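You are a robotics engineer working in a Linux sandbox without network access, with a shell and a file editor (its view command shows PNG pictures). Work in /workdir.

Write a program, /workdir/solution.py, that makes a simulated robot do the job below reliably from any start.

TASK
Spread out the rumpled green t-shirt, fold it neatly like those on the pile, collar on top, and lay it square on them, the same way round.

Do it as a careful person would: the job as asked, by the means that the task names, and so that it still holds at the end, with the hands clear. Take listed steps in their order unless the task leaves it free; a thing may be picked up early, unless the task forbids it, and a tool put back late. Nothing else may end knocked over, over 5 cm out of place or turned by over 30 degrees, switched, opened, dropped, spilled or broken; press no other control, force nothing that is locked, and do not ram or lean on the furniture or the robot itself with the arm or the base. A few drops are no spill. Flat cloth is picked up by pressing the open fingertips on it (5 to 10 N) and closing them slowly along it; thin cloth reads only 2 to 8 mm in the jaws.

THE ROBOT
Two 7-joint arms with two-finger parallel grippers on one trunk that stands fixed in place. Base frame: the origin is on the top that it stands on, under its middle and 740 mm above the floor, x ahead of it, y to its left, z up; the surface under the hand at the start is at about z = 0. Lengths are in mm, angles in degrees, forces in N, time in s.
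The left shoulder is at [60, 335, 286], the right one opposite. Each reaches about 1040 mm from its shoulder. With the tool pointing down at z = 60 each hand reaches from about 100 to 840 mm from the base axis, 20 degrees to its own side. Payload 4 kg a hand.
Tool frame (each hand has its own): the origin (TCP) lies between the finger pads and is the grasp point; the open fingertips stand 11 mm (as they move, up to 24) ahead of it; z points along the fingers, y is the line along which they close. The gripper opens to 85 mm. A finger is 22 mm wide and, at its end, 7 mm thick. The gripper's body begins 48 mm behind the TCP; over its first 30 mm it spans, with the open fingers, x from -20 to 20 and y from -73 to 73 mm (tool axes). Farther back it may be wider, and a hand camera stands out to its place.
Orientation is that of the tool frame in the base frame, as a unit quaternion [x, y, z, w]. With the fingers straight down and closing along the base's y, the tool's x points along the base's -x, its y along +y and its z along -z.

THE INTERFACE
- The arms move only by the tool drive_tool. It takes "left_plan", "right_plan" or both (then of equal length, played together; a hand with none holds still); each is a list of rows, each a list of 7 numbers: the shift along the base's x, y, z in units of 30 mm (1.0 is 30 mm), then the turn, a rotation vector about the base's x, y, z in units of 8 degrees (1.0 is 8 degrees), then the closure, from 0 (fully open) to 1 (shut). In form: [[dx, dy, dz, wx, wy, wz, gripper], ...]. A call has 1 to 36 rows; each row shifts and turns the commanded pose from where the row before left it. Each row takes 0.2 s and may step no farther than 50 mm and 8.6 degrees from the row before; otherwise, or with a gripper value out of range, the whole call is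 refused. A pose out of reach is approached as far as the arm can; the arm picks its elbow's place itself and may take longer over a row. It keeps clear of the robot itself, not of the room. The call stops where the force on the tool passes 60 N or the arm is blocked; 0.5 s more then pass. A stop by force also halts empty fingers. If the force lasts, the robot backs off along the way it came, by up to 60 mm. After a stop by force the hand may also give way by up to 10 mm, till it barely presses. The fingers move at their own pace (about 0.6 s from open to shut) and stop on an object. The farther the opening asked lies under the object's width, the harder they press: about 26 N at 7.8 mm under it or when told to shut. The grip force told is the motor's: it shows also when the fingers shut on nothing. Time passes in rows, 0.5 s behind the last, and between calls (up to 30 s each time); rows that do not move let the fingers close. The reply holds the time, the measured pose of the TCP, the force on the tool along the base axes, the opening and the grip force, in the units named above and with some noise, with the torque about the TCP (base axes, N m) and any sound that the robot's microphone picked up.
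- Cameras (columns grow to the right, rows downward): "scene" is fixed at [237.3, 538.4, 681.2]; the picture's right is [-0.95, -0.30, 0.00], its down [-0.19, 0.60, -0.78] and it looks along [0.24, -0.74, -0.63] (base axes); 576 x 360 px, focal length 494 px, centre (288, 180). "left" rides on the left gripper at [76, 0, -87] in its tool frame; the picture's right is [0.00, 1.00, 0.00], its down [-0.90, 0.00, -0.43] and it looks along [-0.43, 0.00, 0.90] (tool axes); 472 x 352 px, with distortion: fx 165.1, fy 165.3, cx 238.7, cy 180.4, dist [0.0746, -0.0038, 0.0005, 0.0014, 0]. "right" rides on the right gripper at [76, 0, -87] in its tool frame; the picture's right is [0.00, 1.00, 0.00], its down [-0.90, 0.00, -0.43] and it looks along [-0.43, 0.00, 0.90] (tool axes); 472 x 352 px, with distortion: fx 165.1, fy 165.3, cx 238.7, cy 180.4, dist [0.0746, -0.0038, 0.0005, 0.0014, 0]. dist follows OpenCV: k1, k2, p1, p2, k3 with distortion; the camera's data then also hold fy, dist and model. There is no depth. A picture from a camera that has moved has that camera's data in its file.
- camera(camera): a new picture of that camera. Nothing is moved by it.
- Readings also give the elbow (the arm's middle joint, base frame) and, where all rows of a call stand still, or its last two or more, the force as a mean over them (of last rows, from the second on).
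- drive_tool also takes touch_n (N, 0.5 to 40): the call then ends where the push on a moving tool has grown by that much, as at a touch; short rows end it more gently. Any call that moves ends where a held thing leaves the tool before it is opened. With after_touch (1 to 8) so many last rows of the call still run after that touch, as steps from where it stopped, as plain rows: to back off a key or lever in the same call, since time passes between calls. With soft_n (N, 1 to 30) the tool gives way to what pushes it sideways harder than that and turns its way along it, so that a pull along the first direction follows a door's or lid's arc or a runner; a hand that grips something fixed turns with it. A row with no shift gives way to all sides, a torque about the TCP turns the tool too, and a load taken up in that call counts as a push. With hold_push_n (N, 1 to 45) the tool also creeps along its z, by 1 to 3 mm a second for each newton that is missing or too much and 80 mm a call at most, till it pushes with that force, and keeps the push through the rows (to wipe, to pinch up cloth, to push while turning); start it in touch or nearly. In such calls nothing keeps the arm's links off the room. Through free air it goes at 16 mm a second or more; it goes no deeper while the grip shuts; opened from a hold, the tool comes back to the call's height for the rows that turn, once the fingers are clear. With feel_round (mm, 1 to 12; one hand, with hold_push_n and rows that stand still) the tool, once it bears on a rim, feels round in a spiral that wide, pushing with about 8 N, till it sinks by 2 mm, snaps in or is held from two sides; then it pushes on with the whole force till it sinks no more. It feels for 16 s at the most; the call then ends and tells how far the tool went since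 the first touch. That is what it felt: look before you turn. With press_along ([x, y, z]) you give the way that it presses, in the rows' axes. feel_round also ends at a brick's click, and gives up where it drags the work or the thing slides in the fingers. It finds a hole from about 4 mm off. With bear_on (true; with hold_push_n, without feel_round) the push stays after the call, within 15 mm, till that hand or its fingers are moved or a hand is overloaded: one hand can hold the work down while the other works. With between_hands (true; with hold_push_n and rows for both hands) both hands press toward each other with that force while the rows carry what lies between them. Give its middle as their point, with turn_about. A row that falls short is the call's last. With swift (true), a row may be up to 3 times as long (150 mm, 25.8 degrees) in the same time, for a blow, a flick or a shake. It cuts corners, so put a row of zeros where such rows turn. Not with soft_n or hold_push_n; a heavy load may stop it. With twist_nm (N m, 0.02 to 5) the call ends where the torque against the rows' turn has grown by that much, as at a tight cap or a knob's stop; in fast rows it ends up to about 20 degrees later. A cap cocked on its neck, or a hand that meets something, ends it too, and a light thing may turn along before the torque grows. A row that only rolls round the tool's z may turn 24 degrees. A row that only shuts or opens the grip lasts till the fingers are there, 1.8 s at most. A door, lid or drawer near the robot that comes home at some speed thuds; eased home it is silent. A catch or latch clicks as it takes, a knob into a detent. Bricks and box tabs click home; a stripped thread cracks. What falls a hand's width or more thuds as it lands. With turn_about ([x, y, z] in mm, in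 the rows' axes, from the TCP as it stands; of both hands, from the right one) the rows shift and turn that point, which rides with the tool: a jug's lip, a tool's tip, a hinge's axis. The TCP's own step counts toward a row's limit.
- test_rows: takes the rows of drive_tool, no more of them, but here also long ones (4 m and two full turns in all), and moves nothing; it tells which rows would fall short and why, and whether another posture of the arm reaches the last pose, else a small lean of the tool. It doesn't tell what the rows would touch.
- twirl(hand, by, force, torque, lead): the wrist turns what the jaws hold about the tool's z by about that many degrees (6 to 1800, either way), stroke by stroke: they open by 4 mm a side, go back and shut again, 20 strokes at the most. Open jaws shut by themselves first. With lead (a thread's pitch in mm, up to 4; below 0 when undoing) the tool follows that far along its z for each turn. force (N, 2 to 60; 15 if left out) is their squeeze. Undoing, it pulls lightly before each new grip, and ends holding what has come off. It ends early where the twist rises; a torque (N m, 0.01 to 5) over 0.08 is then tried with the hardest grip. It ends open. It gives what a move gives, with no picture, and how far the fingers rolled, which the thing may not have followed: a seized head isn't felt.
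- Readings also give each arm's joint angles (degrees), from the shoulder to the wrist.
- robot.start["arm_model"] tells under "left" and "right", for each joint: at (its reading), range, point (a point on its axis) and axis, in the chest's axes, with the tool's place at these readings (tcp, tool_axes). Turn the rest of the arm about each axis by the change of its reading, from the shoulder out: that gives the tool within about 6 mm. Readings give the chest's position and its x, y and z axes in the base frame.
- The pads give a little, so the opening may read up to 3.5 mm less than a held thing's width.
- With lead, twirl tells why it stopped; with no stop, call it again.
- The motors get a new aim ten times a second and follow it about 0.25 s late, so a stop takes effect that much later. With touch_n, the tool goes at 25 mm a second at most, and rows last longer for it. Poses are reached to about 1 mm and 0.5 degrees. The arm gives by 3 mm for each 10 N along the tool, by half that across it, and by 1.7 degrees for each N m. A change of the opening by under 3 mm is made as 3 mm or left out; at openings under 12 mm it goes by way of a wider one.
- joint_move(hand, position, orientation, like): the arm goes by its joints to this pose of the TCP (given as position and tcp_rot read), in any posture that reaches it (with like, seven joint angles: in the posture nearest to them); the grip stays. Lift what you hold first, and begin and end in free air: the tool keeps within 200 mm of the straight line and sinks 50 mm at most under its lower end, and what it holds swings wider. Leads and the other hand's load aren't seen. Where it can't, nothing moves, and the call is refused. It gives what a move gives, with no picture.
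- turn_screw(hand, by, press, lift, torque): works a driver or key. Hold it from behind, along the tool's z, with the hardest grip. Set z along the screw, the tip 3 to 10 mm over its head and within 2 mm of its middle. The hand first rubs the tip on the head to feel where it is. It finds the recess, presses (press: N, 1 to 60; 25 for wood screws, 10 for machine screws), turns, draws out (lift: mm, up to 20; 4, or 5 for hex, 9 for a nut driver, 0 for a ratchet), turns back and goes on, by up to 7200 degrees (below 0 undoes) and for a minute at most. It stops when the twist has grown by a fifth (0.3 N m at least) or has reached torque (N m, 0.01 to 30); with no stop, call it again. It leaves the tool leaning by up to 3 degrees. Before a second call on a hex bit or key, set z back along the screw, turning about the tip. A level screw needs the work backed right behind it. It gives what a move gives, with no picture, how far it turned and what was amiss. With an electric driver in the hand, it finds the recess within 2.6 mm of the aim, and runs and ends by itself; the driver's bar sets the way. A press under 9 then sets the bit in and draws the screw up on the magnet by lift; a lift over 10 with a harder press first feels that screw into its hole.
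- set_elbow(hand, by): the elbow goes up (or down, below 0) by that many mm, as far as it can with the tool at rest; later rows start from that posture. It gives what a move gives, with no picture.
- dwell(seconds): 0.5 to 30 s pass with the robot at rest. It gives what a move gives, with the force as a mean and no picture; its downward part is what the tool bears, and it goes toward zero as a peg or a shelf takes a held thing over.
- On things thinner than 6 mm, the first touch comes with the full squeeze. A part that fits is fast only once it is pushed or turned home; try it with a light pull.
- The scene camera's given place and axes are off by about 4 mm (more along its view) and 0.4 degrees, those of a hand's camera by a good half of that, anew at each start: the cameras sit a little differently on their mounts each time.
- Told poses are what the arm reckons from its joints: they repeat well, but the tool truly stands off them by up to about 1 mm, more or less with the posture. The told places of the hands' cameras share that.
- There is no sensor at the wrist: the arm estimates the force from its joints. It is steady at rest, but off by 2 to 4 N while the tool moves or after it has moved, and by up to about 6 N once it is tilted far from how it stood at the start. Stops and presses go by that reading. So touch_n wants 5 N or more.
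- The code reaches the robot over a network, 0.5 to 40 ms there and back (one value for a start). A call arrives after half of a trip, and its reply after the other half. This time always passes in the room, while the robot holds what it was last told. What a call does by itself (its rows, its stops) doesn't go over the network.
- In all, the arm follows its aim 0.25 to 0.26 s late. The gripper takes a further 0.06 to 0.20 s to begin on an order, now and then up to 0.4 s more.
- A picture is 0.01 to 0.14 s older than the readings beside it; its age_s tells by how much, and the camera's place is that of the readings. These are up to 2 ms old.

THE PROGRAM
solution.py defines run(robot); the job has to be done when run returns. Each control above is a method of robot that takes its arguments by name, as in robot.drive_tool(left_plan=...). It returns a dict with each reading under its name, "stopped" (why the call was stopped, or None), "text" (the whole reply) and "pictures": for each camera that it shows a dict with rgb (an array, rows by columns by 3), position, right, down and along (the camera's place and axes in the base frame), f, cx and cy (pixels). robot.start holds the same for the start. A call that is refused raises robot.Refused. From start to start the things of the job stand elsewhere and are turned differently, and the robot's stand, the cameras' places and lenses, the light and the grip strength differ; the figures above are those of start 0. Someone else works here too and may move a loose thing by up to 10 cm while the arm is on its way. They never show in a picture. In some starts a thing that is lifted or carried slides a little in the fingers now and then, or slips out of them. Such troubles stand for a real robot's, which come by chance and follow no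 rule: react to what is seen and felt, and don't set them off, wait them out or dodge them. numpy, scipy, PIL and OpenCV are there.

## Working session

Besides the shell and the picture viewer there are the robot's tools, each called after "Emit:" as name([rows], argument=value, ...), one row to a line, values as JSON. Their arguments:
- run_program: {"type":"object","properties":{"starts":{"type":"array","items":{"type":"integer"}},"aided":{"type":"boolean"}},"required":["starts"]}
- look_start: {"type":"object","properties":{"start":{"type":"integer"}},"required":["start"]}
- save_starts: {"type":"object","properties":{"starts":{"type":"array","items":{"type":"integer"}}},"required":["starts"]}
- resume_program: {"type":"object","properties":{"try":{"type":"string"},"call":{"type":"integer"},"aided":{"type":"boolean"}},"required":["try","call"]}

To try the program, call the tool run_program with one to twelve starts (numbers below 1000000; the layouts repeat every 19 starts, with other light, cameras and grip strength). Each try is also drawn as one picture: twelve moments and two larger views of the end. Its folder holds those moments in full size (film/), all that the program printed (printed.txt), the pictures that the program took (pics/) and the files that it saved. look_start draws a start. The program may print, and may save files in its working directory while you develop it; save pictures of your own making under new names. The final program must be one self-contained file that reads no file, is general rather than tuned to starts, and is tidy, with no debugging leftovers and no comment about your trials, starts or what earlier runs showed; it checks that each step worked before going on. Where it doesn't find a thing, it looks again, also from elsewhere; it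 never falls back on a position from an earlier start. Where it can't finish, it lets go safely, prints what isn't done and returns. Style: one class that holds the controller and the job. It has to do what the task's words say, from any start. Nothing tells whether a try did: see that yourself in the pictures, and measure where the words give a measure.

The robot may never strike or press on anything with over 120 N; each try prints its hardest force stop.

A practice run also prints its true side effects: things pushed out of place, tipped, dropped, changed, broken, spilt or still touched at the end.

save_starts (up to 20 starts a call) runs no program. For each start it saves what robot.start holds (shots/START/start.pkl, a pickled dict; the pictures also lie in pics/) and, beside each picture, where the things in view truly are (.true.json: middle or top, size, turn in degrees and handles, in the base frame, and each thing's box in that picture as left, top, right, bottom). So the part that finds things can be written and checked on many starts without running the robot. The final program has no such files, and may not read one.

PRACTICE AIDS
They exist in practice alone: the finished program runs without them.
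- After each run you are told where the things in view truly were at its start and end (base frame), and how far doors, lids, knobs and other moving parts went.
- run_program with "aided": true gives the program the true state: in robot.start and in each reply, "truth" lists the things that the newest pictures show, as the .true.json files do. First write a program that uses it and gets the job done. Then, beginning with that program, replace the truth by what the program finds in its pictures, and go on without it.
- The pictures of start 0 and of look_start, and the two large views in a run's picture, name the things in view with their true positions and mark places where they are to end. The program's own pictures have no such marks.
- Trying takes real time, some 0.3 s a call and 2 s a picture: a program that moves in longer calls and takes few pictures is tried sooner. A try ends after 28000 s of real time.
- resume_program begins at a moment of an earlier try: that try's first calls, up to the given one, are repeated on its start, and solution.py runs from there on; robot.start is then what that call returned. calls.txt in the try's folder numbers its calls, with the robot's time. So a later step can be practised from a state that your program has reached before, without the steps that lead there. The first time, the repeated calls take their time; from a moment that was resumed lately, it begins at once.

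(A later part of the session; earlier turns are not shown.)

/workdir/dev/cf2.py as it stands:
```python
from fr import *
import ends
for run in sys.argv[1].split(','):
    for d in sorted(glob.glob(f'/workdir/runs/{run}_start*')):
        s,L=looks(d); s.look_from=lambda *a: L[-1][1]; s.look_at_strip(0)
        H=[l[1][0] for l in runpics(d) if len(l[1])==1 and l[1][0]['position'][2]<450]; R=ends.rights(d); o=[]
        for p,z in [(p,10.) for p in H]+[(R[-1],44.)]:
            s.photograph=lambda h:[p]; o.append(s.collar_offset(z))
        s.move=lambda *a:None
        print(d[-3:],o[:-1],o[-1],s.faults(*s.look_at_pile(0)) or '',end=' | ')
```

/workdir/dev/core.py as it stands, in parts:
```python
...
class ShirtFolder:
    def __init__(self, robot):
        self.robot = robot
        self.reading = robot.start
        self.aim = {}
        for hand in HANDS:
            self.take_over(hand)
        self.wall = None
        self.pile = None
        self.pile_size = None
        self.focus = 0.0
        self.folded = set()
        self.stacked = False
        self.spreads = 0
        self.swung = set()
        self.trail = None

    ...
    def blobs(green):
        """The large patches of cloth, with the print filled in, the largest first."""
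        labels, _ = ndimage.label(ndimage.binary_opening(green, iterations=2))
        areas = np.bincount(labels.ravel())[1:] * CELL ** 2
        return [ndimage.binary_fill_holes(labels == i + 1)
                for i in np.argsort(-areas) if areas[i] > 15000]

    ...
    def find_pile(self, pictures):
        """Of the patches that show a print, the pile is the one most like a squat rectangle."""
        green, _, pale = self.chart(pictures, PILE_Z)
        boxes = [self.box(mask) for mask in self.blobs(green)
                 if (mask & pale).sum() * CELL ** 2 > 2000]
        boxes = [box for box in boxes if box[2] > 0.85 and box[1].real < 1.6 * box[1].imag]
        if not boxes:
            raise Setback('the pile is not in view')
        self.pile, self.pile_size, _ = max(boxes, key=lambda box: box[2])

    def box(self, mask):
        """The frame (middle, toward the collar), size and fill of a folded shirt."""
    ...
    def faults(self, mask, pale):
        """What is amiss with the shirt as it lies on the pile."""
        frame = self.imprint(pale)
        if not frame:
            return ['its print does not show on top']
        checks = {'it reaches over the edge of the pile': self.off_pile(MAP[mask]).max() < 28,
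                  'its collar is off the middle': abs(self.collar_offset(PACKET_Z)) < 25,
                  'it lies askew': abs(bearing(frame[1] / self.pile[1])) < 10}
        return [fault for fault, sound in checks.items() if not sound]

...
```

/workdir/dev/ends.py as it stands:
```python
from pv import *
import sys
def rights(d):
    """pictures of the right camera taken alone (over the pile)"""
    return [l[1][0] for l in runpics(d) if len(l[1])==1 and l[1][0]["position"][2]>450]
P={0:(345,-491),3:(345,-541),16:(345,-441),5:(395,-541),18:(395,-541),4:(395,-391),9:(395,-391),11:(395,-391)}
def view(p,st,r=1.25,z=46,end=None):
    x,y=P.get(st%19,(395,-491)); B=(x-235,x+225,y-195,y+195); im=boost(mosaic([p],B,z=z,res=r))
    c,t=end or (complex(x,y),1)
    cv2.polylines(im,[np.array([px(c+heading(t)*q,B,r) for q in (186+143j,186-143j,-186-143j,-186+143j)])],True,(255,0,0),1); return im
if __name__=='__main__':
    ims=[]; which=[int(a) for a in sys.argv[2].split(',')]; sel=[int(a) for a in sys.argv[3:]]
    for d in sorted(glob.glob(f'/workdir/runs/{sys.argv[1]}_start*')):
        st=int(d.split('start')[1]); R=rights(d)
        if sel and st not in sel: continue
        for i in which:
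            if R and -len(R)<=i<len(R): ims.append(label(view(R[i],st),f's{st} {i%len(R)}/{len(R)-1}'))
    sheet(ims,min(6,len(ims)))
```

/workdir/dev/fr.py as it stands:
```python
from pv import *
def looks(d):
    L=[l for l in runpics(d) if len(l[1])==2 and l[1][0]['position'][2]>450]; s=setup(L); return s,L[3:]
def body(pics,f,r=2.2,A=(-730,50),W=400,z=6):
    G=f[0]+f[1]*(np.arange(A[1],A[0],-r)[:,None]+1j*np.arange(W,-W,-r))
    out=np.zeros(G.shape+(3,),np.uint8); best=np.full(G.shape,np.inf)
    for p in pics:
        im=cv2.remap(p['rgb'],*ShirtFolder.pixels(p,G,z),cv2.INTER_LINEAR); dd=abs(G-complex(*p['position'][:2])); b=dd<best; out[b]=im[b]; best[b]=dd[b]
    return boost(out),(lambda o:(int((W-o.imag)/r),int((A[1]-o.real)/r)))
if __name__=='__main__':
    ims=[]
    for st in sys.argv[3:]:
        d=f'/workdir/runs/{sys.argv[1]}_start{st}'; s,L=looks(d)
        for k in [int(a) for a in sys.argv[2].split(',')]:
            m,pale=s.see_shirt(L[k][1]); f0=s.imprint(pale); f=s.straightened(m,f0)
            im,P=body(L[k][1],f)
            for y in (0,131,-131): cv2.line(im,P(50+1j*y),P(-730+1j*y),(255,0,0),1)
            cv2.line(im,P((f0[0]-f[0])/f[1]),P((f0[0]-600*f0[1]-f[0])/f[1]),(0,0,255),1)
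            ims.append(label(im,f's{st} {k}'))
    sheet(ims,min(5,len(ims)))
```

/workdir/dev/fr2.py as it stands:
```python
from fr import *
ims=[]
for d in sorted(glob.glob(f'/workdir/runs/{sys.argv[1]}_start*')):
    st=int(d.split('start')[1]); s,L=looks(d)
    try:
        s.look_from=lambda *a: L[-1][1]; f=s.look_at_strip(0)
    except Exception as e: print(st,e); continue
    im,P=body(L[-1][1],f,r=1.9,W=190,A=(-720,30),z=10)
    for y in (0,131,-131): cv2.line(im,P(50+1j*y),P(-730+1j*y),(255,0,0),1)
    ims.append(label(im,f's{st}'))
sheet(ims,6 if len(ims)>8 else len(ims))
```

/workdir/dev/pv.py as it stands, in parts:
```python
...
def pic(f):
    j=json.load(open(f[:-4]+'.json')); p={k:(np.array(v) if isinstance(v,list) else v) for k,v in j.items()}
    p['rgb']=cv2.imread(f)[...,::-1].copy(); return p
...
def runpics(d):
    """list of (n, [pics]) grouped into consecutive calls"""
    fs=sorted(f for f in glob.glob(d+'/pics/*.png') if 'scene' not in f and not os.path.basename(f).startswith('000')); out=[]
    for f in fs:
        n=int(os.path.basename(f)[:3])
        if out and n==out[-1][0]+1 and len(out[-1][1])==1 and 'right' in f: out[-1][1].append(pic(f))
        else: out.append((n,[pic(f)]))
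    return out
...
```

```bash
cd /workdir/dev; python - <<'E'
s=open('core.py').read()
def rep(a,b):
    global s
    assert s.count(a)==1,a
    s=s.replace(a,b)
rep("        self.pile_size = None\n","        self.pile_size = None\n        self.print_size = None\n")
rep("""        boxes = [self.box(mask) for mask in self.blobs(green)
""","""        boxes = [(*self.box(mask), (mask & pale).sum()) for mask in self.blobs(green)
""")
rep("self.pile, self.pile_size, _ = max(","self.pile, self.pile_size, _, self.print_size = max(")
rep("""                  'it lies askew':""","""                  'a pleat hides part of its print': pale.sum() > 0.8 * self.print_size,
                  'it lies askew':""")
open('core.py','w').write(s)
E
python cf2.py 062; python mock.py core.py 062_start356 | tail -3; cp core.py ../solution.py
```

```text
354 [-8] -18  | 355 [-28, -14] -4 ['a pleat hides part of its print'] | 356 [-2] 14  | 357 [-12] 0  | 358 [12] 26 ['its collar is off the middle'] | 359 [-6] -16  | 360 [16, 2] 8  | 361 [16, 4] 6  | 362 [24, 6] -4  | 363 [14, -2] -8  | 364 [46, -20] 10  | 365 [10] 0  | Left side folded, right side folded.
The shirt lies folded on the pile.
  t 116 calls 68
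```

Emit:
run_program(starts=[366,367,368,369,370,371,372,373,374,375,376,377])

```text
start 366: the program ran to its end; ended at 178 s after 86 calls; force stops 0; side effects: none; picture: runs/063_start366/film.png
truly, at the start (base frame, mm): green t-shirt middle [390.0, -33.0, 9.0], its own corners (two of the hem, then the upper outer ends) [[303.0, -150.0, 10.0], [465.0, -130.0, 38.0], [423.0, -314.0, 1.0], [291.0, -45.0, 7.0]], the middle of its top edge [615.0, 19.0, 2.0], 39% lying open; folded green t-shirt middle [395.0, -541.0, 29.0], turned -89.0 degrees; folded green t-shirt middle [413.0, -548.0, 9.0], turned -91.0 degrees
truly, at the end (base frame, mm): green t-shirt middle [386.0, -547.0, 53.0], its own corners (two of the hem, then the upper outer ends) [[529.0, -485.0, 53.0], [485.0, -629.0, 46.0], [482.0, -581.0, 46.0], [501.0, -498.0, 51.0]], the middle of its top edge [578.0, -543.0, 40.0], 29% lying open; folded green t-shirt middle [395.0, -541.0, 29.0], turned -89.0 degrees
truly, parts that move: plant carton left top flap turns from 90 (shut) to 0 (open) degrees: 0 at the start, 0 to 0 on the way, 0 at the end; plant carton front top flap turns from 90 (shut) to 0 (open) degrees: 0 at the start, 0 to 0 on the way, 0 at the end; plant carton left wall turns from 90 (shut) to 0 (open) degrees: 2 at the start, 2 to 2 on the way, 2 at the end
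Left side untidy, right side untidy.
Left side open, right side open.
Left side folded, right side open.
Pinching again: the left hand has lost the cloth
Left side folded, right side folded.
The shirt lies folded on the pile.

start 367: the program ran to its end; ended at 177 s after 87 calls; force stops 0; side effects: none; picture: runs/063_start367/film.png
truly, at the start (base frame, mm): green t-shirt middle [377.0, 4.0, 9.0], its own corners (two of the hem, then the upper outer ends) [[340.0, -137.0, 10.0], [483.0, -58.0, 38.0], [513.0, -244.0, 1.0], [290.0, -44.0, 7.0]], the middle of its top edge [566.0, 137.0, 2.0], 39% lying open; folded green t-shirt middle [395.0, -491.0, 29.0], turned -89.0 degrees; folded green t-shirt middle [413.0, -498.0, 9.0], turned -91.0 degrees
truly, at the end (base frame, mm): green t-shirt middle [384.0, -490.0, 52.0], its own corners (two of the hem, then the upper outer ends) [[497.0, -421.0, 49.0], [525.0, -565.0, 44.0], [495.0, -523.0, 46.0], [483.0, -439.0, 53.0]], the middle of its top edge [571.0, -489.0, 41.0], 29% lying open
truly, parts that move: plant carton left top flap turns from 90 (shut) to 0 (open) degrees: 0 at the start, 0 to 0 on the way, 0 at the end; plant carton front top flap turns from 90 (shut) to 0 (open) degrees: 0 at the start, 0 to 0 on the way, 0 at the end; plant carton left wall turns from 90 (shut) to 0 (open) degrees: 2 at the start, 2 to 2 on the way, 2 at the end
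Left side untidy, right side untidy.
Left side sleeve in, right side open.
Left side open, right side open.
Left side folded, right side open.
Left side folded, right side folded.
The shirt lies folded on the pile.

start 368: the program ran to its end; ended at 169 s after 83 calls; force stops 0; side effects: none; picture: runs/063_start368/film.png
truly, at the start (base frame, mm): green t-shirt middle [379.0, 38.0, 9.0], its own corners (two of the hem, then the upper outer ends) [[282.0, -72.0, 10.0], [445.0, -65.0, 38.0], [388.0, -245.0, 1.0], [279.0, 34.0, 7.0]], the middle of its top edge [607.0, 72.0, 2.0], 39% lying open; folded green t-shirt middle [395.0, -491.0, 29.0], turned -89.0 degrees
truly, at the end (base frame, mm): green t-shirt middle [383.0, -493.0, 53.0], its own corners (two of the hem, then the upper outer ends) [[507.0, -416.0, 41.0], [508.0, -554.0, 44.0], [474.0, -520.0, 52.0], [474.0, -446.0, 51.0]], the middle of its top edge [574.0, -490.0, 41.0], 29% lying open; folded green t-shirt middle [395.0, -491.0, 29.0], turned -89.0 degrees; folded green t-shirt middle [413.0, -498.0, 9.0], turned -91.0 degrees
truly, parts that move: plant carton left top flap turns from 90 (shut) to 0 (open) degrees: 0 at the start, 0 to 0 on the way, 0 at the end; plant carton front top flap turns from 90 (shut) to 0 (open) degrees: 0 at the start, 0 to 0 on the way, 0 at the end; plant carton left wall turns from 90 (shut) to 0 (open) degrees: 2 at the start, 2 to 2 on the way, 2 at the end
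Left side untidy, right side untidy.
Left side sleeve in, right side open.
Left side open, right side open.
Left side folded, right side open.
Left side folded, right side folded.
The shirt lies folded on the pile.

start 369: the program ran to its end; ended at 176 s after 90 calls; force stops 0; side effects: none; picture: runs/063_start369/film.png
truly, at the start (base frame, mm): green t-shirt middle [356.0, 41.0, 9.0], its own corners (two of the hem, then the upper outer ends) [[294.0, -92.0, 10.0], [449.0, -38.0, 38.0], [446.0, -227.0, 1.0], [261.0, 9.0, 7.0]], the middle of its top edge [564.0, 140.0, 2.0], 39% lying open; folded green t-shirt middle [395.0, -491.0, 29.0], turned -89.0 degrees; folded green t-shirt middle [413.0, -498.0, 9.0], turned -91.0 degrees
truly, at the end (base frame, mm): green t-shirt middle [382.0, -488.0, 54.0], its own corners (two of the hem, then the upper outer ends) [[498.0, -435.0, 44.0], [477.0, -536.0, 41.0], [489.0, -518.0, 40.0], [476.0, -432.0, 53.0]], the middle of its top edge [573.0, -481.0, 41.0], 29% lying open; folded green t-shirt middle [395.0, -491.0, 29.0], turned -89.0 degrees; folded green t-shirt middle [413.0, -498.0, 9.0], turned -91.0 degrees
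truly, parts that move: plant carton left top flap turns from 90 (shut) to 0 (open) degrees: 0 at the start, 0 to 0 on the way, 0 at the end; plant carton front top flap turns from 90 (shut) to 0 (open) degrees: 0 at the start, 0 to 0 on the way, 0 at the end; plant carton left wall turns from 90 (shut) to 0 (open) degrees: 2 at the start, 2 to 2 on the way, 2 at the end
Left side untidy, right side untidy.
Left side sleeve in, right side open.
Left side open, right side open.
Left side folded, right side open.
Left side folded, right side folded.
The shirt lies folded on the pile.

start 370: the program ran to its end; ended at 171 s after 85 calls; force stops 0; side effects: none; picture: runs/063_start370/film.png
truly, at the start (base frame, mm): green t-shirt middle [406.0, 117.0, 9.0], its own corners (two of the hem, then the upper outer ends) [[323.0, -4.0, 10.0], [484.0, 23.0, 38.0], [450.0, -163.0, 1.0], [307.0, 101.0, 7.0]], the middle of its top edge [628.0, 178.0, 2.0], 39% lying open; folded green t-shirt middle [395.0, -391.0, 29.0], turned -89.0 degrees
truly, at the end (base frame, mm): green t-shirt middle [383.0, -391.0, 54.0], its own corners (two of the hem, then the upper outer ends) [[489.0, -311.0, 50.0], [498.0, -453.0, 47.0], [488.0, -384.0, 50.0], [477.0, -341.0, 51.0]], the middle of its top edge [574.0, -383.0, 41.0], 29% lying open
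truly, parts that move: plant carton left top flap turns from 90 (shut) to 0 (open) degrees: 0 at the start, 0 to 0 on the way, 0 at the end; plant carton front top flap turns from 90 (shut) to 0 (open) degrees: 0 at the start, 0 to 0 on the way, 0 at the end; plant carton left wall turns from 90 (shut) to 0 (open) degrees: 2 at the start, 2 to 2 on the way, 2 at the end
Left side untidy, right side untidy.
Left side sleeve in, right side open.
Left side open, right side open.
Left side folded, right side open.
Left side folded, right side folded.
The shirt lies folded on the pile.

start 371: the program ran to its end; ended at 160 s after 84 calls; force stops 0; side effects: none; picture: runs/063_start371/film.png
truly, at the start (base frame, mm): green t-shirt middle [402.0, 8.0, 9.0], its own corners (two of the hem, then the upper outer ends) [[371.0, -136.0, 10.0], [510.0, -50.0, 38.0], [548.0, -235.0, 1.0], [317.0, -44.0, 7.0]], the middle of its top edge [585.0, 148.0, 2.0], 39% lying open; folded green t-shirt middle [395.0, -491.0, 29.0], turned -89.0 degrees; folded green t-shirt middle [413.0, -498.0, 9.0], turned -91.0 degrees
truly, at the end (base frame, mm): green t-shirt middle [390.0, -496.0, 53.0], its own corners (two of the hem, then the upper outer ends) [[514.0, -431.0, 44.0], [492.0, -553.0, 57.0], [500.0, -514.0, 50.0], [479.0, -481.0, 45.0]], the middle of its top edge [578.0, -486.0, 41.0], 29% lying open; folded green t-shirt middle [395.0, -491.0, 29.0], turned -89.0 degrees; folded green t-shirt middle [413.0, -498.0, 9.0], turned -91.0 degrees
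truly, parts that move: plant carton left top flap turns from 90 (shut) to 0 (open) degrees: 0 at the start, 0 to 0 on the way, 0 at the end; plant carton front top flap turns from 90 (shut) to 0 (open) degrees: 0 at the start, 0 to 0 on the way, 0 at the end; plant carton left wall turns from 90 (shut) to 0 (open) degrees: 2 at the start, 2 to 2 on the way, 2 at the end
Left side untidy, right side untidy.
Left side sleeve in, right side open.
Left side open, right side open.
Left side folded, right side open.
Left side folded, right side folded.
The shirt lies folded on the pile.

start 372: the program ran to its end; ended at 174 s after 76 calls; force stops 0; side effects: none; picture: runs/063_start372/film.png
truly, at the start (base frame, mm): green t-shirt middle [410.0, 139.0, 9.0], its own corners (two of the hem, then the upper outer ends) [[324.0, 20.0, 10.0], [486.0, 44.0, 38.0], [448.0, -141.0, 1.0], [311.0, 125.0, 7.0]], the middle of its top edge [633.0, 197.0, 2.0], 39% lying open; folded green t-shirt middle [395.0, -391.0, 29.0], turned -89.0 degrees
truly, at the end (base frame, mm): green t-shirt middle [384.0, -392.0, 53.0], its own corners (two of the hem, then the upper outer ends) [[508.0, -307.0, 46.0], [487.0, -459.0, 50.0], [478.0, -411.0, 45.0], [473.0, -347.0, 45.0]], the middle of its top edge [575.0, -386.0, 41.0], 29% lying open; folded green t-shirt middle [395.0, -391.0, 29.0], turned -89.0 degrees; folded green t-shirt middle [413.0, -398.0, 9.0], turned -91.0 degrees
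truly, parts that move: plant carton left top flap turns from 90 (shut) to 0 (open) degrees: 0 at the start, 0 to 0 on the way, 0 at the end; plant carton front top flap turns from 90 (shut) to 0 (open) degrees: 0 at the start, 0 to 0 on the way, 0 at the end; plant carton left wall turns from 90 (shut) to 0 (open) degrees: 2 at the start, 2 to 2 on the way, 2 at the end
Left side untidy, right side untidy.
Left side sleeve in, right side open.
Left side open, right side open.
Left side folded, right side open.
Left side folded, right side folded.
The shirt lies folded on the pile.

start 373: the program ran to its end; ended at 173 s after 86 calls; force stops 0; side effects: none; picture: runs/063_start373/film.png
truly, at the start (base frame, mm): green t-shirt middle [434.0, 36.0, 9.0], its own corners (two of the hem, then the upper outer ends) [[335.0, -73.0, 10.0], [499.0, -68.0, 38.0], [440.0, -248.0, 1.0], [335.0, 33.0, 7.0]], the middle of its top edge [663.0, 67.0, 2.0], 39% lying open; folded green t-shirt middle [395.0, -491.0, 29.0], turned -89.0 degrees; folded green t-shirt middle [413.0, -498.0, 9.0], turned -91.0 degrees
truly, at the end (base frame, mm): green t-shirt middle [387.0, -492.0, 54.0], its own corners (two of the hem, then the upper outer ends) [[505.0, -418.0, 42.0], [494.0, -550.0, 44.0], [492.0, -502.0, 44.0], [494.0, -415.0, 50.0]], the middle of its top edge [572.0, -491.0, 41.0], 29% lying open; folded green t-shirt middle [395.0, -491.0, 29.0], turned -89.0 degrees
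truly, parts that move: plant carton left top flap turns from 90 (shut) to 0 (open) degrees: 0 at the start, 0 to 0 on the way, 0 at the end; plant carton front top flap turns from 90 (shut) to 0 (open) degrees: 0 at the start, 0 to 0 on the way, 0 at the end; plant carton left wall turns from 90 (shut) to 0 (open) degrees: 2 at the start, 2 to 2 on the way, 2 at the end
Left side untidy, right side untidy.
Left side sleeve in, right side open.
Left side open, right side open.
Left side folded, right side open.
Left side folded, right side folded.
The shirt lies folded on the pile.

start 374: the program ran to its end; ended at 173 s after 86 calls; force stops 0; side effects: none; picture: runs/063_start374/film.png
truly, at the start (base frame, mm): green t-shirt middle [342.0, 33.0, 9.0], its own corners (two of the hem, then the upper outer ends) [[320.0, -112.0, 10.0], [453.0, -18.0, 38.0], [504.0, -200.0, 1.0], [260.0, -25.0, 7.0]], the middle of its top edge [515.0, 185.0, 2.0], 39% lying open; folded green t-shirt middle [395.0, -491.0, 29.0], turned -89.0 degrees; folded green t-shirt middle [413.0, -498.0, 9.0], turned -91.0 degrees
truly, at the end (base frame, mm): green t-shirt middle [382.0, -492.0, 55.0], its own corners (two of the hem, then the upper outer ends) [[510.0, -411.0, 45.0], [492.0, -531.0, 43.0], [486.0, -526.0, 45.0], [479.0, -427.0, 62.0]], the middle of its top edge [573.0, -476.0, 41.0], 29% lying open; folded green t-shirt middle [395.0, -491.0, 29.0], turned -89.0 degrees; folded green t-shirt middle [413.0, -498.0, 9.0], turned -91.0 degrees
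truly, parts that move: plant carton left top flap turns from 90 (shut) to 0 (open) degrees: 0 at the start, 0 to 0 on the way, 0 at the end; plant carton front top flap turns from 90 (shut) to 0 (open) degrees: 0 at the start, 0 to 0 on the way, 0 at the end; plant carton left wall turns from 90 (shut) to 0 (open) degrees: 2 at the start, 2 to 2 on the way, 2 at the end
Left side untidy, right side untidy.
Left side sleeve in, right side open.
Left side open, right side open.
Left side folded, right side open.
Left side folded, right side folded.
The shirt lies folded on the pile.

start 375: the program ran to its end; ended at 192 s after 92 calls; force stops 0; side effects: none; picture: runs/063_start375/film.png
truly, at the start (base frame, mm): green t-shirt middle [380.0, 16.0, 9.0], its own corners (two of the hem, then the upper outer ends) [[311.0, -113.0, 10.0], [468.0, -68.0, 38.0], [455.0, -257.0, 1.0], [284.0, -11.0, 7.0]], the middle of its top edge [594.0, 102.0, 2.0], 39% lying open; folded green t-shirt middle [395.0, -491.0, 29.0], turned -89.0 degrees; folded green t-shirt middle [413.0, -498.0, 9.0], turned -91.0 degrees
truly, at the end (base frame, mm): green t-shirt middle [389.0, -487.0, 57.0], its own corners (two of the hem, then the upper outer ends) [[508.0, -433.0, 49.0], [472.0, -576.0, 41.0], [469.0, -535.0, 51.0], [487.0, -459.0, 52.0]], the middle of its top edge [583.0, -484.0, 41.0], 29% lying open; folded green t-shirt middle [395.0, -491.0, 29.0], turned -89.0 degrees; folded green t-shirt middle [413.0, -498.0, 9.0], turned -91.0 degrees
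truly, parts that move: plant carton left top flap turns from 90 (shut) to 0 (open) degrees: 0 at the start, 0 to 0 on the way, 0 at the end; plant carton front top flap turns from 90 (shut) to 0 (open) degrees: 0 at the start, 0 to 0 on the way, 0 at the end; plant carton left wall turns from 90 (shut) to 0 (open) degrees: 2 at the start, 2 to 2 on the way, 2 at the end
Left side untidy, right side untidy.
Left side sleeve in, right side open.
Left side open, right side open.
Left side folded, right side open.
Left side folded, right side folded.
The shirt lies folded on the pile.

start 376: the program ran to its end; ended at 177 s after 87 calls; force stops 0; side effects: none; picture: runs/063_start376/film.png
truly, at the start (base frame, mm): green t-shirt middle [364.0, -3.0, 9.0], its own corners (two of the hem, then the upper outer ends) [[315.0, -141.0, 10.0], [463.0, -74.0, 38.0], [478.0, -262.0, 1.0], [273.0, -44.0, 7.0]], the middle of its top edge [563.0, 113.0, 2.0], 39% lying open; folded green t-shirt middle [395.0, -491.0, 29.0], turned -89.0 degrees; folded green t-shirt middle [413.0, -498.0, 9.0], turned -91.0 degrees
truly, at the end (base frame, mm): green t-shirt middle [382.0, -495.0, 53.0], its own corners (two of the hem, then the upper outer ends) [[504.0, -428.0, 47.0], [498.0, -547.0, 51.0], [496.0, -515.0, 42.0], [478.0, -464.0, 48.0]], the middle of its top edge [569.0, -491.0, 41.0], 29% lying open; folded green t-shirt middle [395.0, -491.0, 29.0], turned -89.0 degrees; folded green t-shirt middle [413.0, -498.0, 9.0], turned -91.0 degrees
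truly, parts that move: plant carton left top flap turns from 90 (shut) to 0 (open) degrees: 0 at the start, 0 to 0 on the way, 0 at the end; plant carton front top flap turns from 90 (shut) to 0 (open) degrees: 0 at the start, 0 to 0 on the way, 0 at the end; plant carton left wall turns from 90 (shut) to 0 (open) degrees: 2 at the start, 2 to 2 on the way, 2 at the end
Left side untidy, right side untidy.
Left side sleeve in, right side open.
Left side open, right side open.
Left side folded, right side open.
Left side folded, right side folded.
The shirt lies folded on the pile.

start 377: the program ran to its end; ended at 176 s after 87 calls; force stops 0; side effects: none; picture: runs/063_start377/film.png
truly, at the start (base frame, mm): green t-shirt middle [395.0, 64.0, 9.0], its own corners (two of the hem, then the upper outer ends) [[312.0, -57.0, 10.0], [473.0, -30.0, 38.0], [439.0, -216.0, 1.0], [296.0, 48.0, 7.0]], the middle of its top edge [617.0, 126.0, 2.0], 39% lying open; folded green t-shirt middle [345.0, -441.0, 29.0], turned -89.0 degrees; folded green t-shirt middle [363.0, -448.0, 9.0], turned -91.0 degrees
truly, at the end (base frame, mm): green t-shirt middle [318.0, -438.0, 52.0], its own corners (two of the hem, then the upper outer ends) [[423.0, -329.0, 45.0], [438.0, -499.0, 45.0], [429.0, -473.0, 46.0], [386.0, -385.0, 54.0]], the middle of its top edge [517.0, -422.0, 41.0], 29% lying open; folded green t-shirt middle [345.0, -441.0, 29.0], turned -89.0 degrees; folded green t-shirt middle [363.0, -448.0, 9.0], turned -91.0 degrees
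Left side untidy, right side untidy.
Left side sleeve in, right side open.
Left side open, right side open.
Left side folded, right side open.
Left side folded, right side folded.
The shirt lies folded on the pile.
```

```bash
cd /workdir/dev; cp core.py core_063.py; python me.py 063; python cf.py 063; python fr2.py 063; cp a.png b.png; python ends.py 063 -1
```

```text
           far  near nearm  Lmax  Rmax  Lmid  Rmid    Lf    Rf     W   Len
     366     9    -3     6    -6    17   -10     9   -10    -3   297   387
     367     8    -5    -1     9     9     5     3    -7   -14   304   379
     368     5    -4    -1     1     8    -6    -3   -13    -9   295   376
     369     8    -1     2     7     8     5    -2    -2   -14   302   382
     370     8    -4    -2     4    11    -1     4    -7   -10   301   378
     371    15   -15   -13    -2    13    -6     4   -14   -12   297   374
     372     6    -3    -2     7     6    -0    -3    -7   -13   299   377
     373     6    -8    -6    11     6    -6    -3   -11   -18   302   372
     374     1    -3     0     7     7     1    -3   -10    -6   301   373
     375     8     0     8     1    15    -6     5   -13   -13   302   388
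     376     8    -5    -3    -1    12    -6    -0   -13   -17   297   377
     377    -5    11    19     6     8    -5    -1    -6   -11   300   386
median       8    -3    -1     5     9    -5    -0   -10   -12   300   378
366 the shirt is not in view
367 the shirt is not in view
368 the shirt is not in view
369 the shirt is not in view
370 the shirt is not in view
371 the shirt is not in view
372 the shirt is not in view
373 the shirt is not in view
374 the shirt is not in view
375 the shirt is not in view
376 the shirt is not in view
377 the shirt is not in view
366 the shirt is not in view
367 the shirt is not in view
368 the shirt is not in view
369 the shirt is not in view
370 the shirt is not in view
371 the shirt is not in view
372 the shirt is not in view
373 the shirt is not in view
374 the shirt is not in view
375 the shirt is not in view
376 the shirt is not in view
377 the shirt is not in viewTraceback (most recent call last):
  File "/workdir/dev/fr2.py", line 11, in <module>
    sheet(ims,6 if len(ims)>8 else len(ims))
    ~~~~~^^^^^^^^^^^^^^^^^^^^^^^^^^^^^^^^^^^
  File "/workdir/dev/v.py", line 31, in sheet
    h=max(i.shape[0] for i in ims); w=max(i.shape[1] for i in ims)
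ValueError: max() iterable argument is empty
```

View /workdir/dev/a.png

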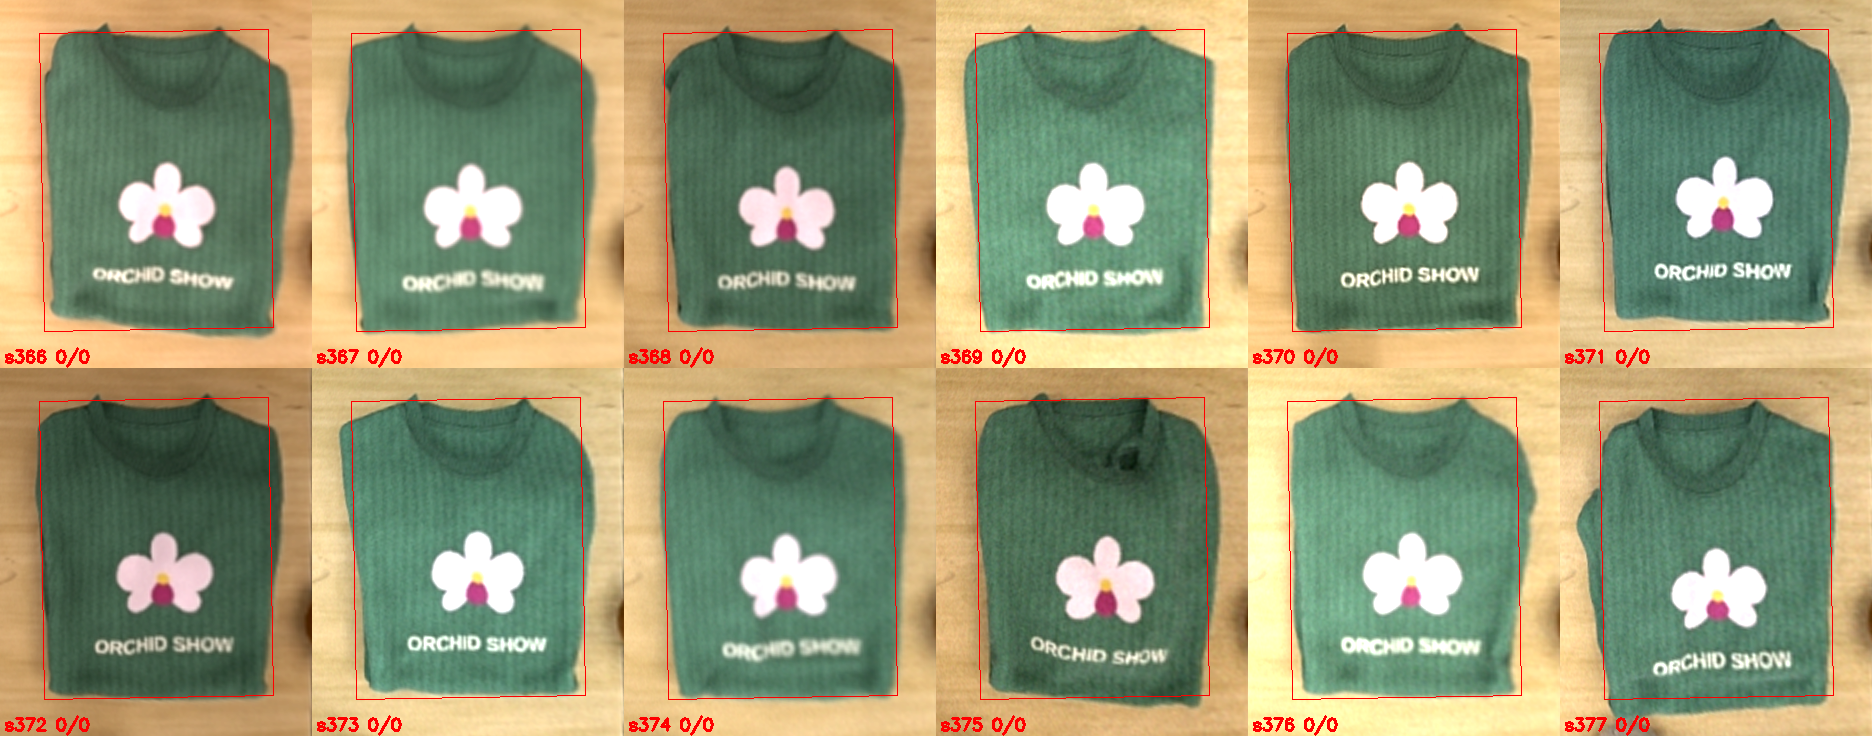

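View /workdir/dev/b.png

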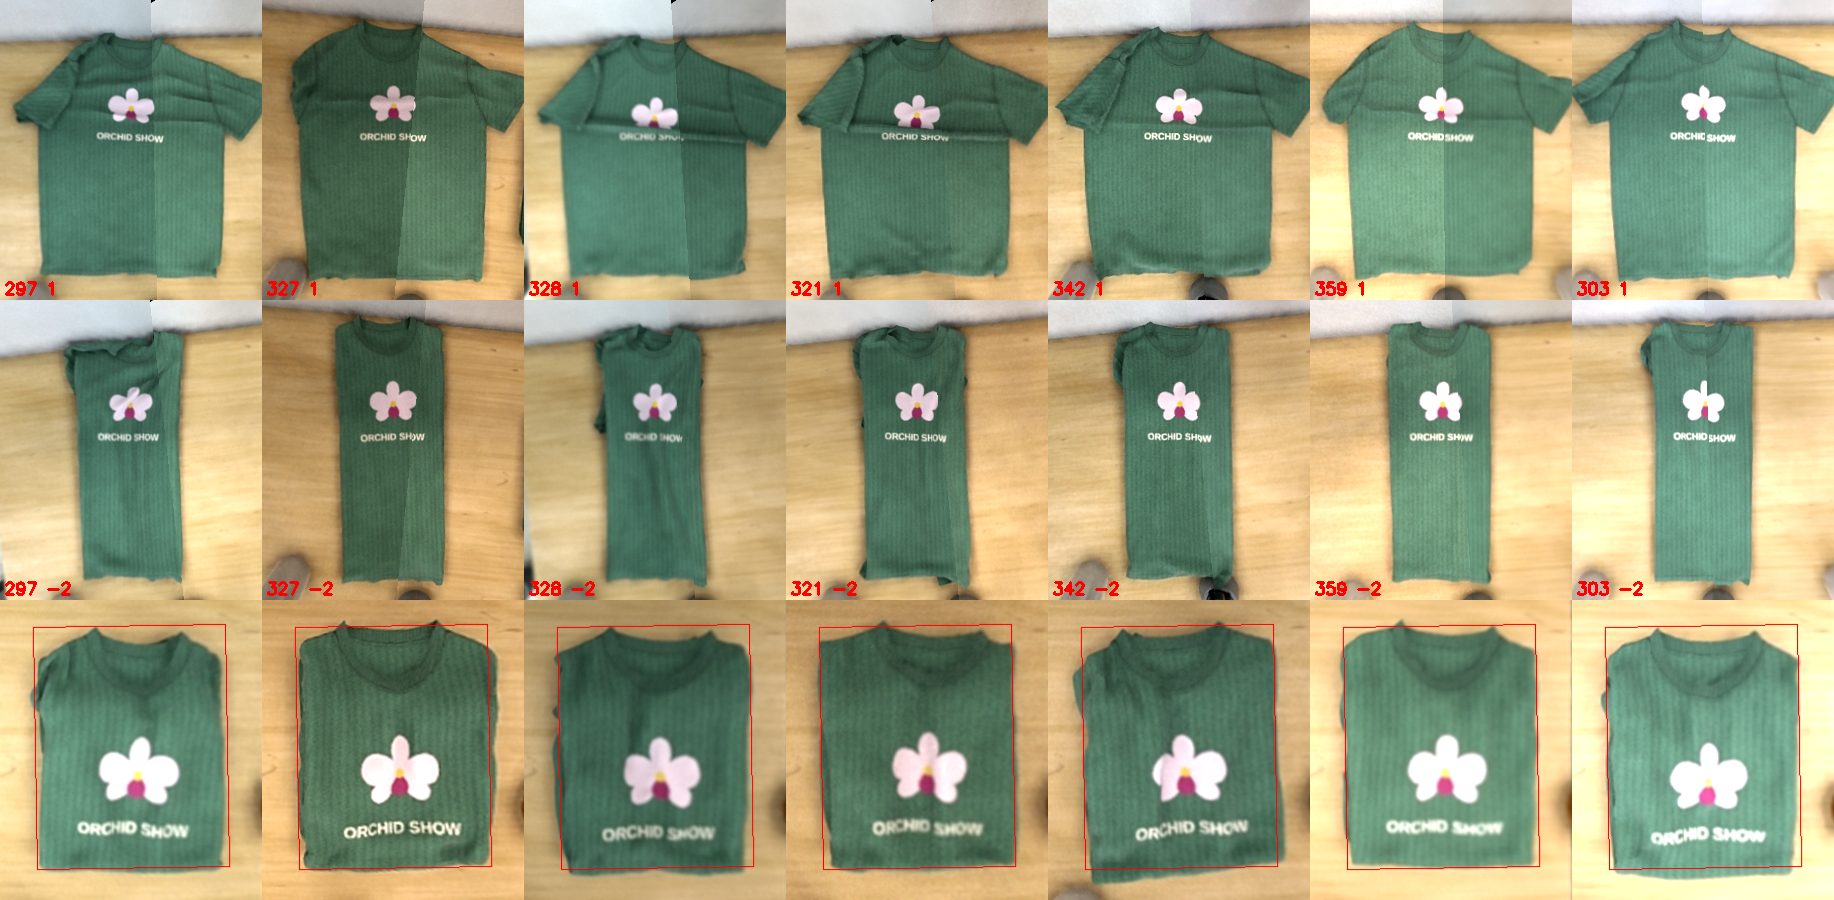

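```bash
cd /workdir/dev; python - <<'E'
s=open('pv.py').read()
s=s.replace("and 'right' in f: out[-1][1].append(pic(f))","and 'right' in f and 'left' in fs[fs.index(f)-1]: out[-1][1].append(pic(f))")
open('pv.py','w').write(s)
E
python cf.py 063; python fr2.py 063; cp a.png b.png; python ends.py 063 -1
```

```text
366 5 half [18] 14 y210 t22  laid -12 y181 t24  end -10 y181
367 6 half [-14] -6 y203 t7  laid -4 y176 t14  end -2 y176
368 7 half [] 2 y205 t10  laid -6 y176 t14  end -6 y176
369 8 half [] 6 y202 t-6  laid 4 y178 t10  end 6 y178
370 9 half [] 2 y205 t7  laid 4 y179 t13  end 2 y179
371 10 half [] 4 y206 t22  laid -2 y181 t16  end 0 y183
372 11 half [] 6 y204 t10  laid -2 y179 t11  end -2 y179
373 12 half [] 0 y200 t10  laid -8 y174 t19  end -8 y174
374 13 half [] 4 y201 t2  laid 4 y176 t8  end 8 y176
375 14 half [16] 20 y211 t10  laid 0 y188 t15  end -2 y188
376 15 half [] -2 y201 t20  laid -4 y173 t16  end -4 y173
377 16 half [] 0 y205 t25  laid 10 y173 t-1  end 8 y173
```

View /workdir/dev/a.png

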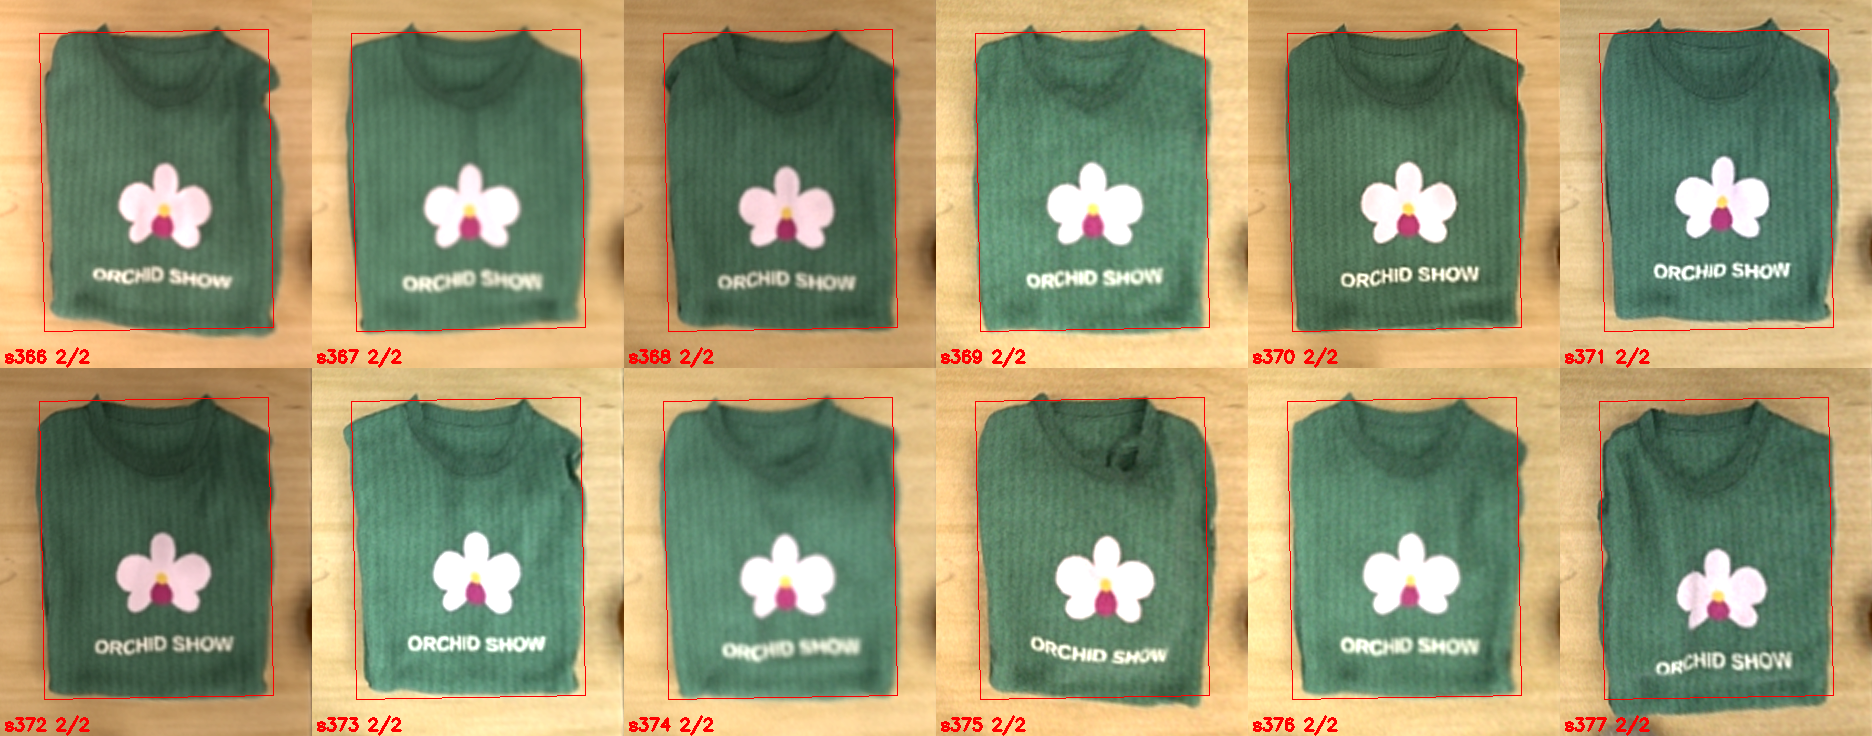

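View /workdir/dev/b.png

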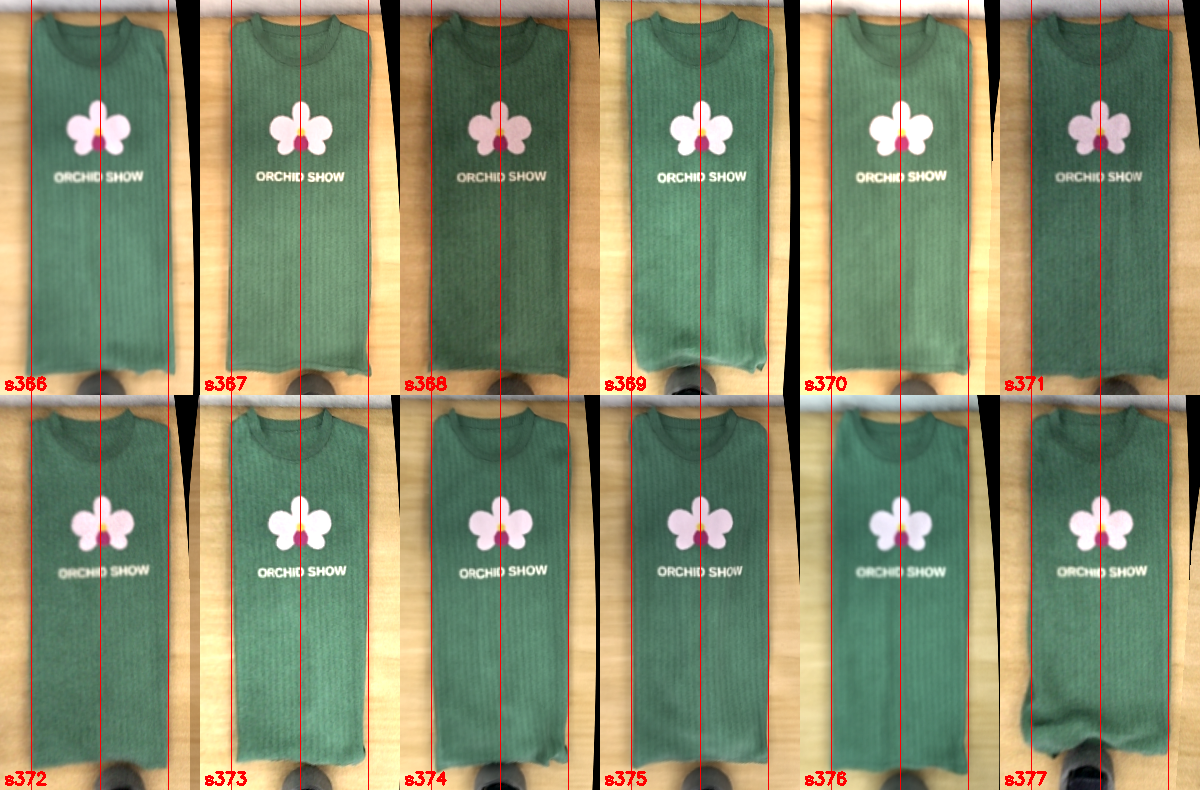

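```bash
cd /workdir/dev; sed -n 58,80p ../runs/063_start377/calls.txt | cut -c1-150; echo; sed -n 58,80p ../runs/063_start376/calls.txt | cut -c1-150; cat mock.py | head -70
```

```text
58 116.5 s drive_tool
59 118.6 s drive_tool
60 122.3 s drive_tool
61 122.4 s camera
62 122.4 s camera
63 125.0 s drive_tool
64 125.0 s camera
65 125.1 s camera
66 125.3 s test_rows
67 125.3 s test_rows
68 125.4 s test_rows
69 129.3 s drive_tool
70 131.1 s drive_tool
71 132.8 s drive_tool
72 141.0 s drive_tool
73 145.1 s drive_tool
74 148.8 s drive_tool
75 150.0 s drive_tool
76 155.1 s drive_tool
77 155.1 s camera
78 158.1 s drive_tool
79 161.9 s drive_tool
80 165.8 s drive_tool

58 115.3 s drive_tool
59 118.7 s drive_tool
60 121.6 s drive_tool
61 123.5 s drive_tool
62 127.0 s drive_tool
63 127.0 s camera
64 127.0 s camera
65 129.1 s drive_tool
66 129.1 s camera
67 129.1 s camera
68 129.3 s test_rows
69 133.6 s drive_tool
70 135.3 s drive_tool
71 137.0 s drive_tool
72 144.9 s drive_tool
73 149.0 s drive_tool
74 153.5 s drive_tool
75 154.6 s drive_tool
76 158.6 s drive_tool
77 158.6 s camera
78 161.6 s drive_tool
79 165.1 s drive_tool
80 168.2 s drive_tool
"""replays the pictures of an earlier try against a kinematic stand-in, to catch coding errors"""
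from pv import *
class Mock:
    class Refused(Exception): pass
    def __init__(s,d):
        s.start=dict(Fake.start); s.r=dict(s.start); s.r['t']=0
        s.pics={h:[pic(f) for f in sorted(glob.glob(d+f'/pics/*_{h}.png'))[1:]] for h in HANDS}; s.last={}; s.calls=0
    def reply(s): s.calls+=1; s.r.update(stopped=None,text=''); return dict(s.r)
    def drive_tool(s,**k):
        for h in HANDS:
            P=k.get(h+'_plan')
            if P is None: continue
            assert 1<=len(P)<=36; json.dumps(P)
            for row in P:
                assert np.linalg.norm(row[:3])*30<=50 and np.linalg.norm(row[3:6])*8<=8.6 and 0<=row[6]<=1,row
                s.r[h+'_position']=np.array(s.r[h+'_position'])+np.array(row[:3])*30
                s.r[h+'_tcp_rot']=(Rotation.from_rotvec(np.array(row[3:6])*8,degrees=True)*Rotation.from_quat(s.r[h+'_tcp_rot'])).as_quat()
                s.r[h+'_width']=max(85*(1-row[6]),5)
        s.r['t']+=.2*len(P or k.get('left_plan'))+.5
        return s.reply()
    def test_rows(s,**k): return s.reply()
    def joint_move(s,**k): return s.reply()
    def camera(s,camera):
        q=s.pics[camera]; low=s.r[camera+'_position'][2]<380
        if q and (q[0]['position'][2]<450)==low: s.last[camera]=q.pop(0)
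        elif not low:
            while q and q[0]['position'][2]<450: q.pop(0)
            if q: s.last[camera]=q.pop(0)
        return dict(s.reply(),pictures={camera:s.last[camera]})
if __name__=='__main__':
    import importlib.util
    sp=importlib.util.spec_from_file_location('m',sys.argv[1]); m=importlib.util.module_from_spec(sp); sp.loader.exec_module(m)
    for d in sys.argv[2:]:
        r=Mock('/workdir/runs/'+d); m.run(r); print('  t',round(r.r['t']),'calls',r.calls)
```

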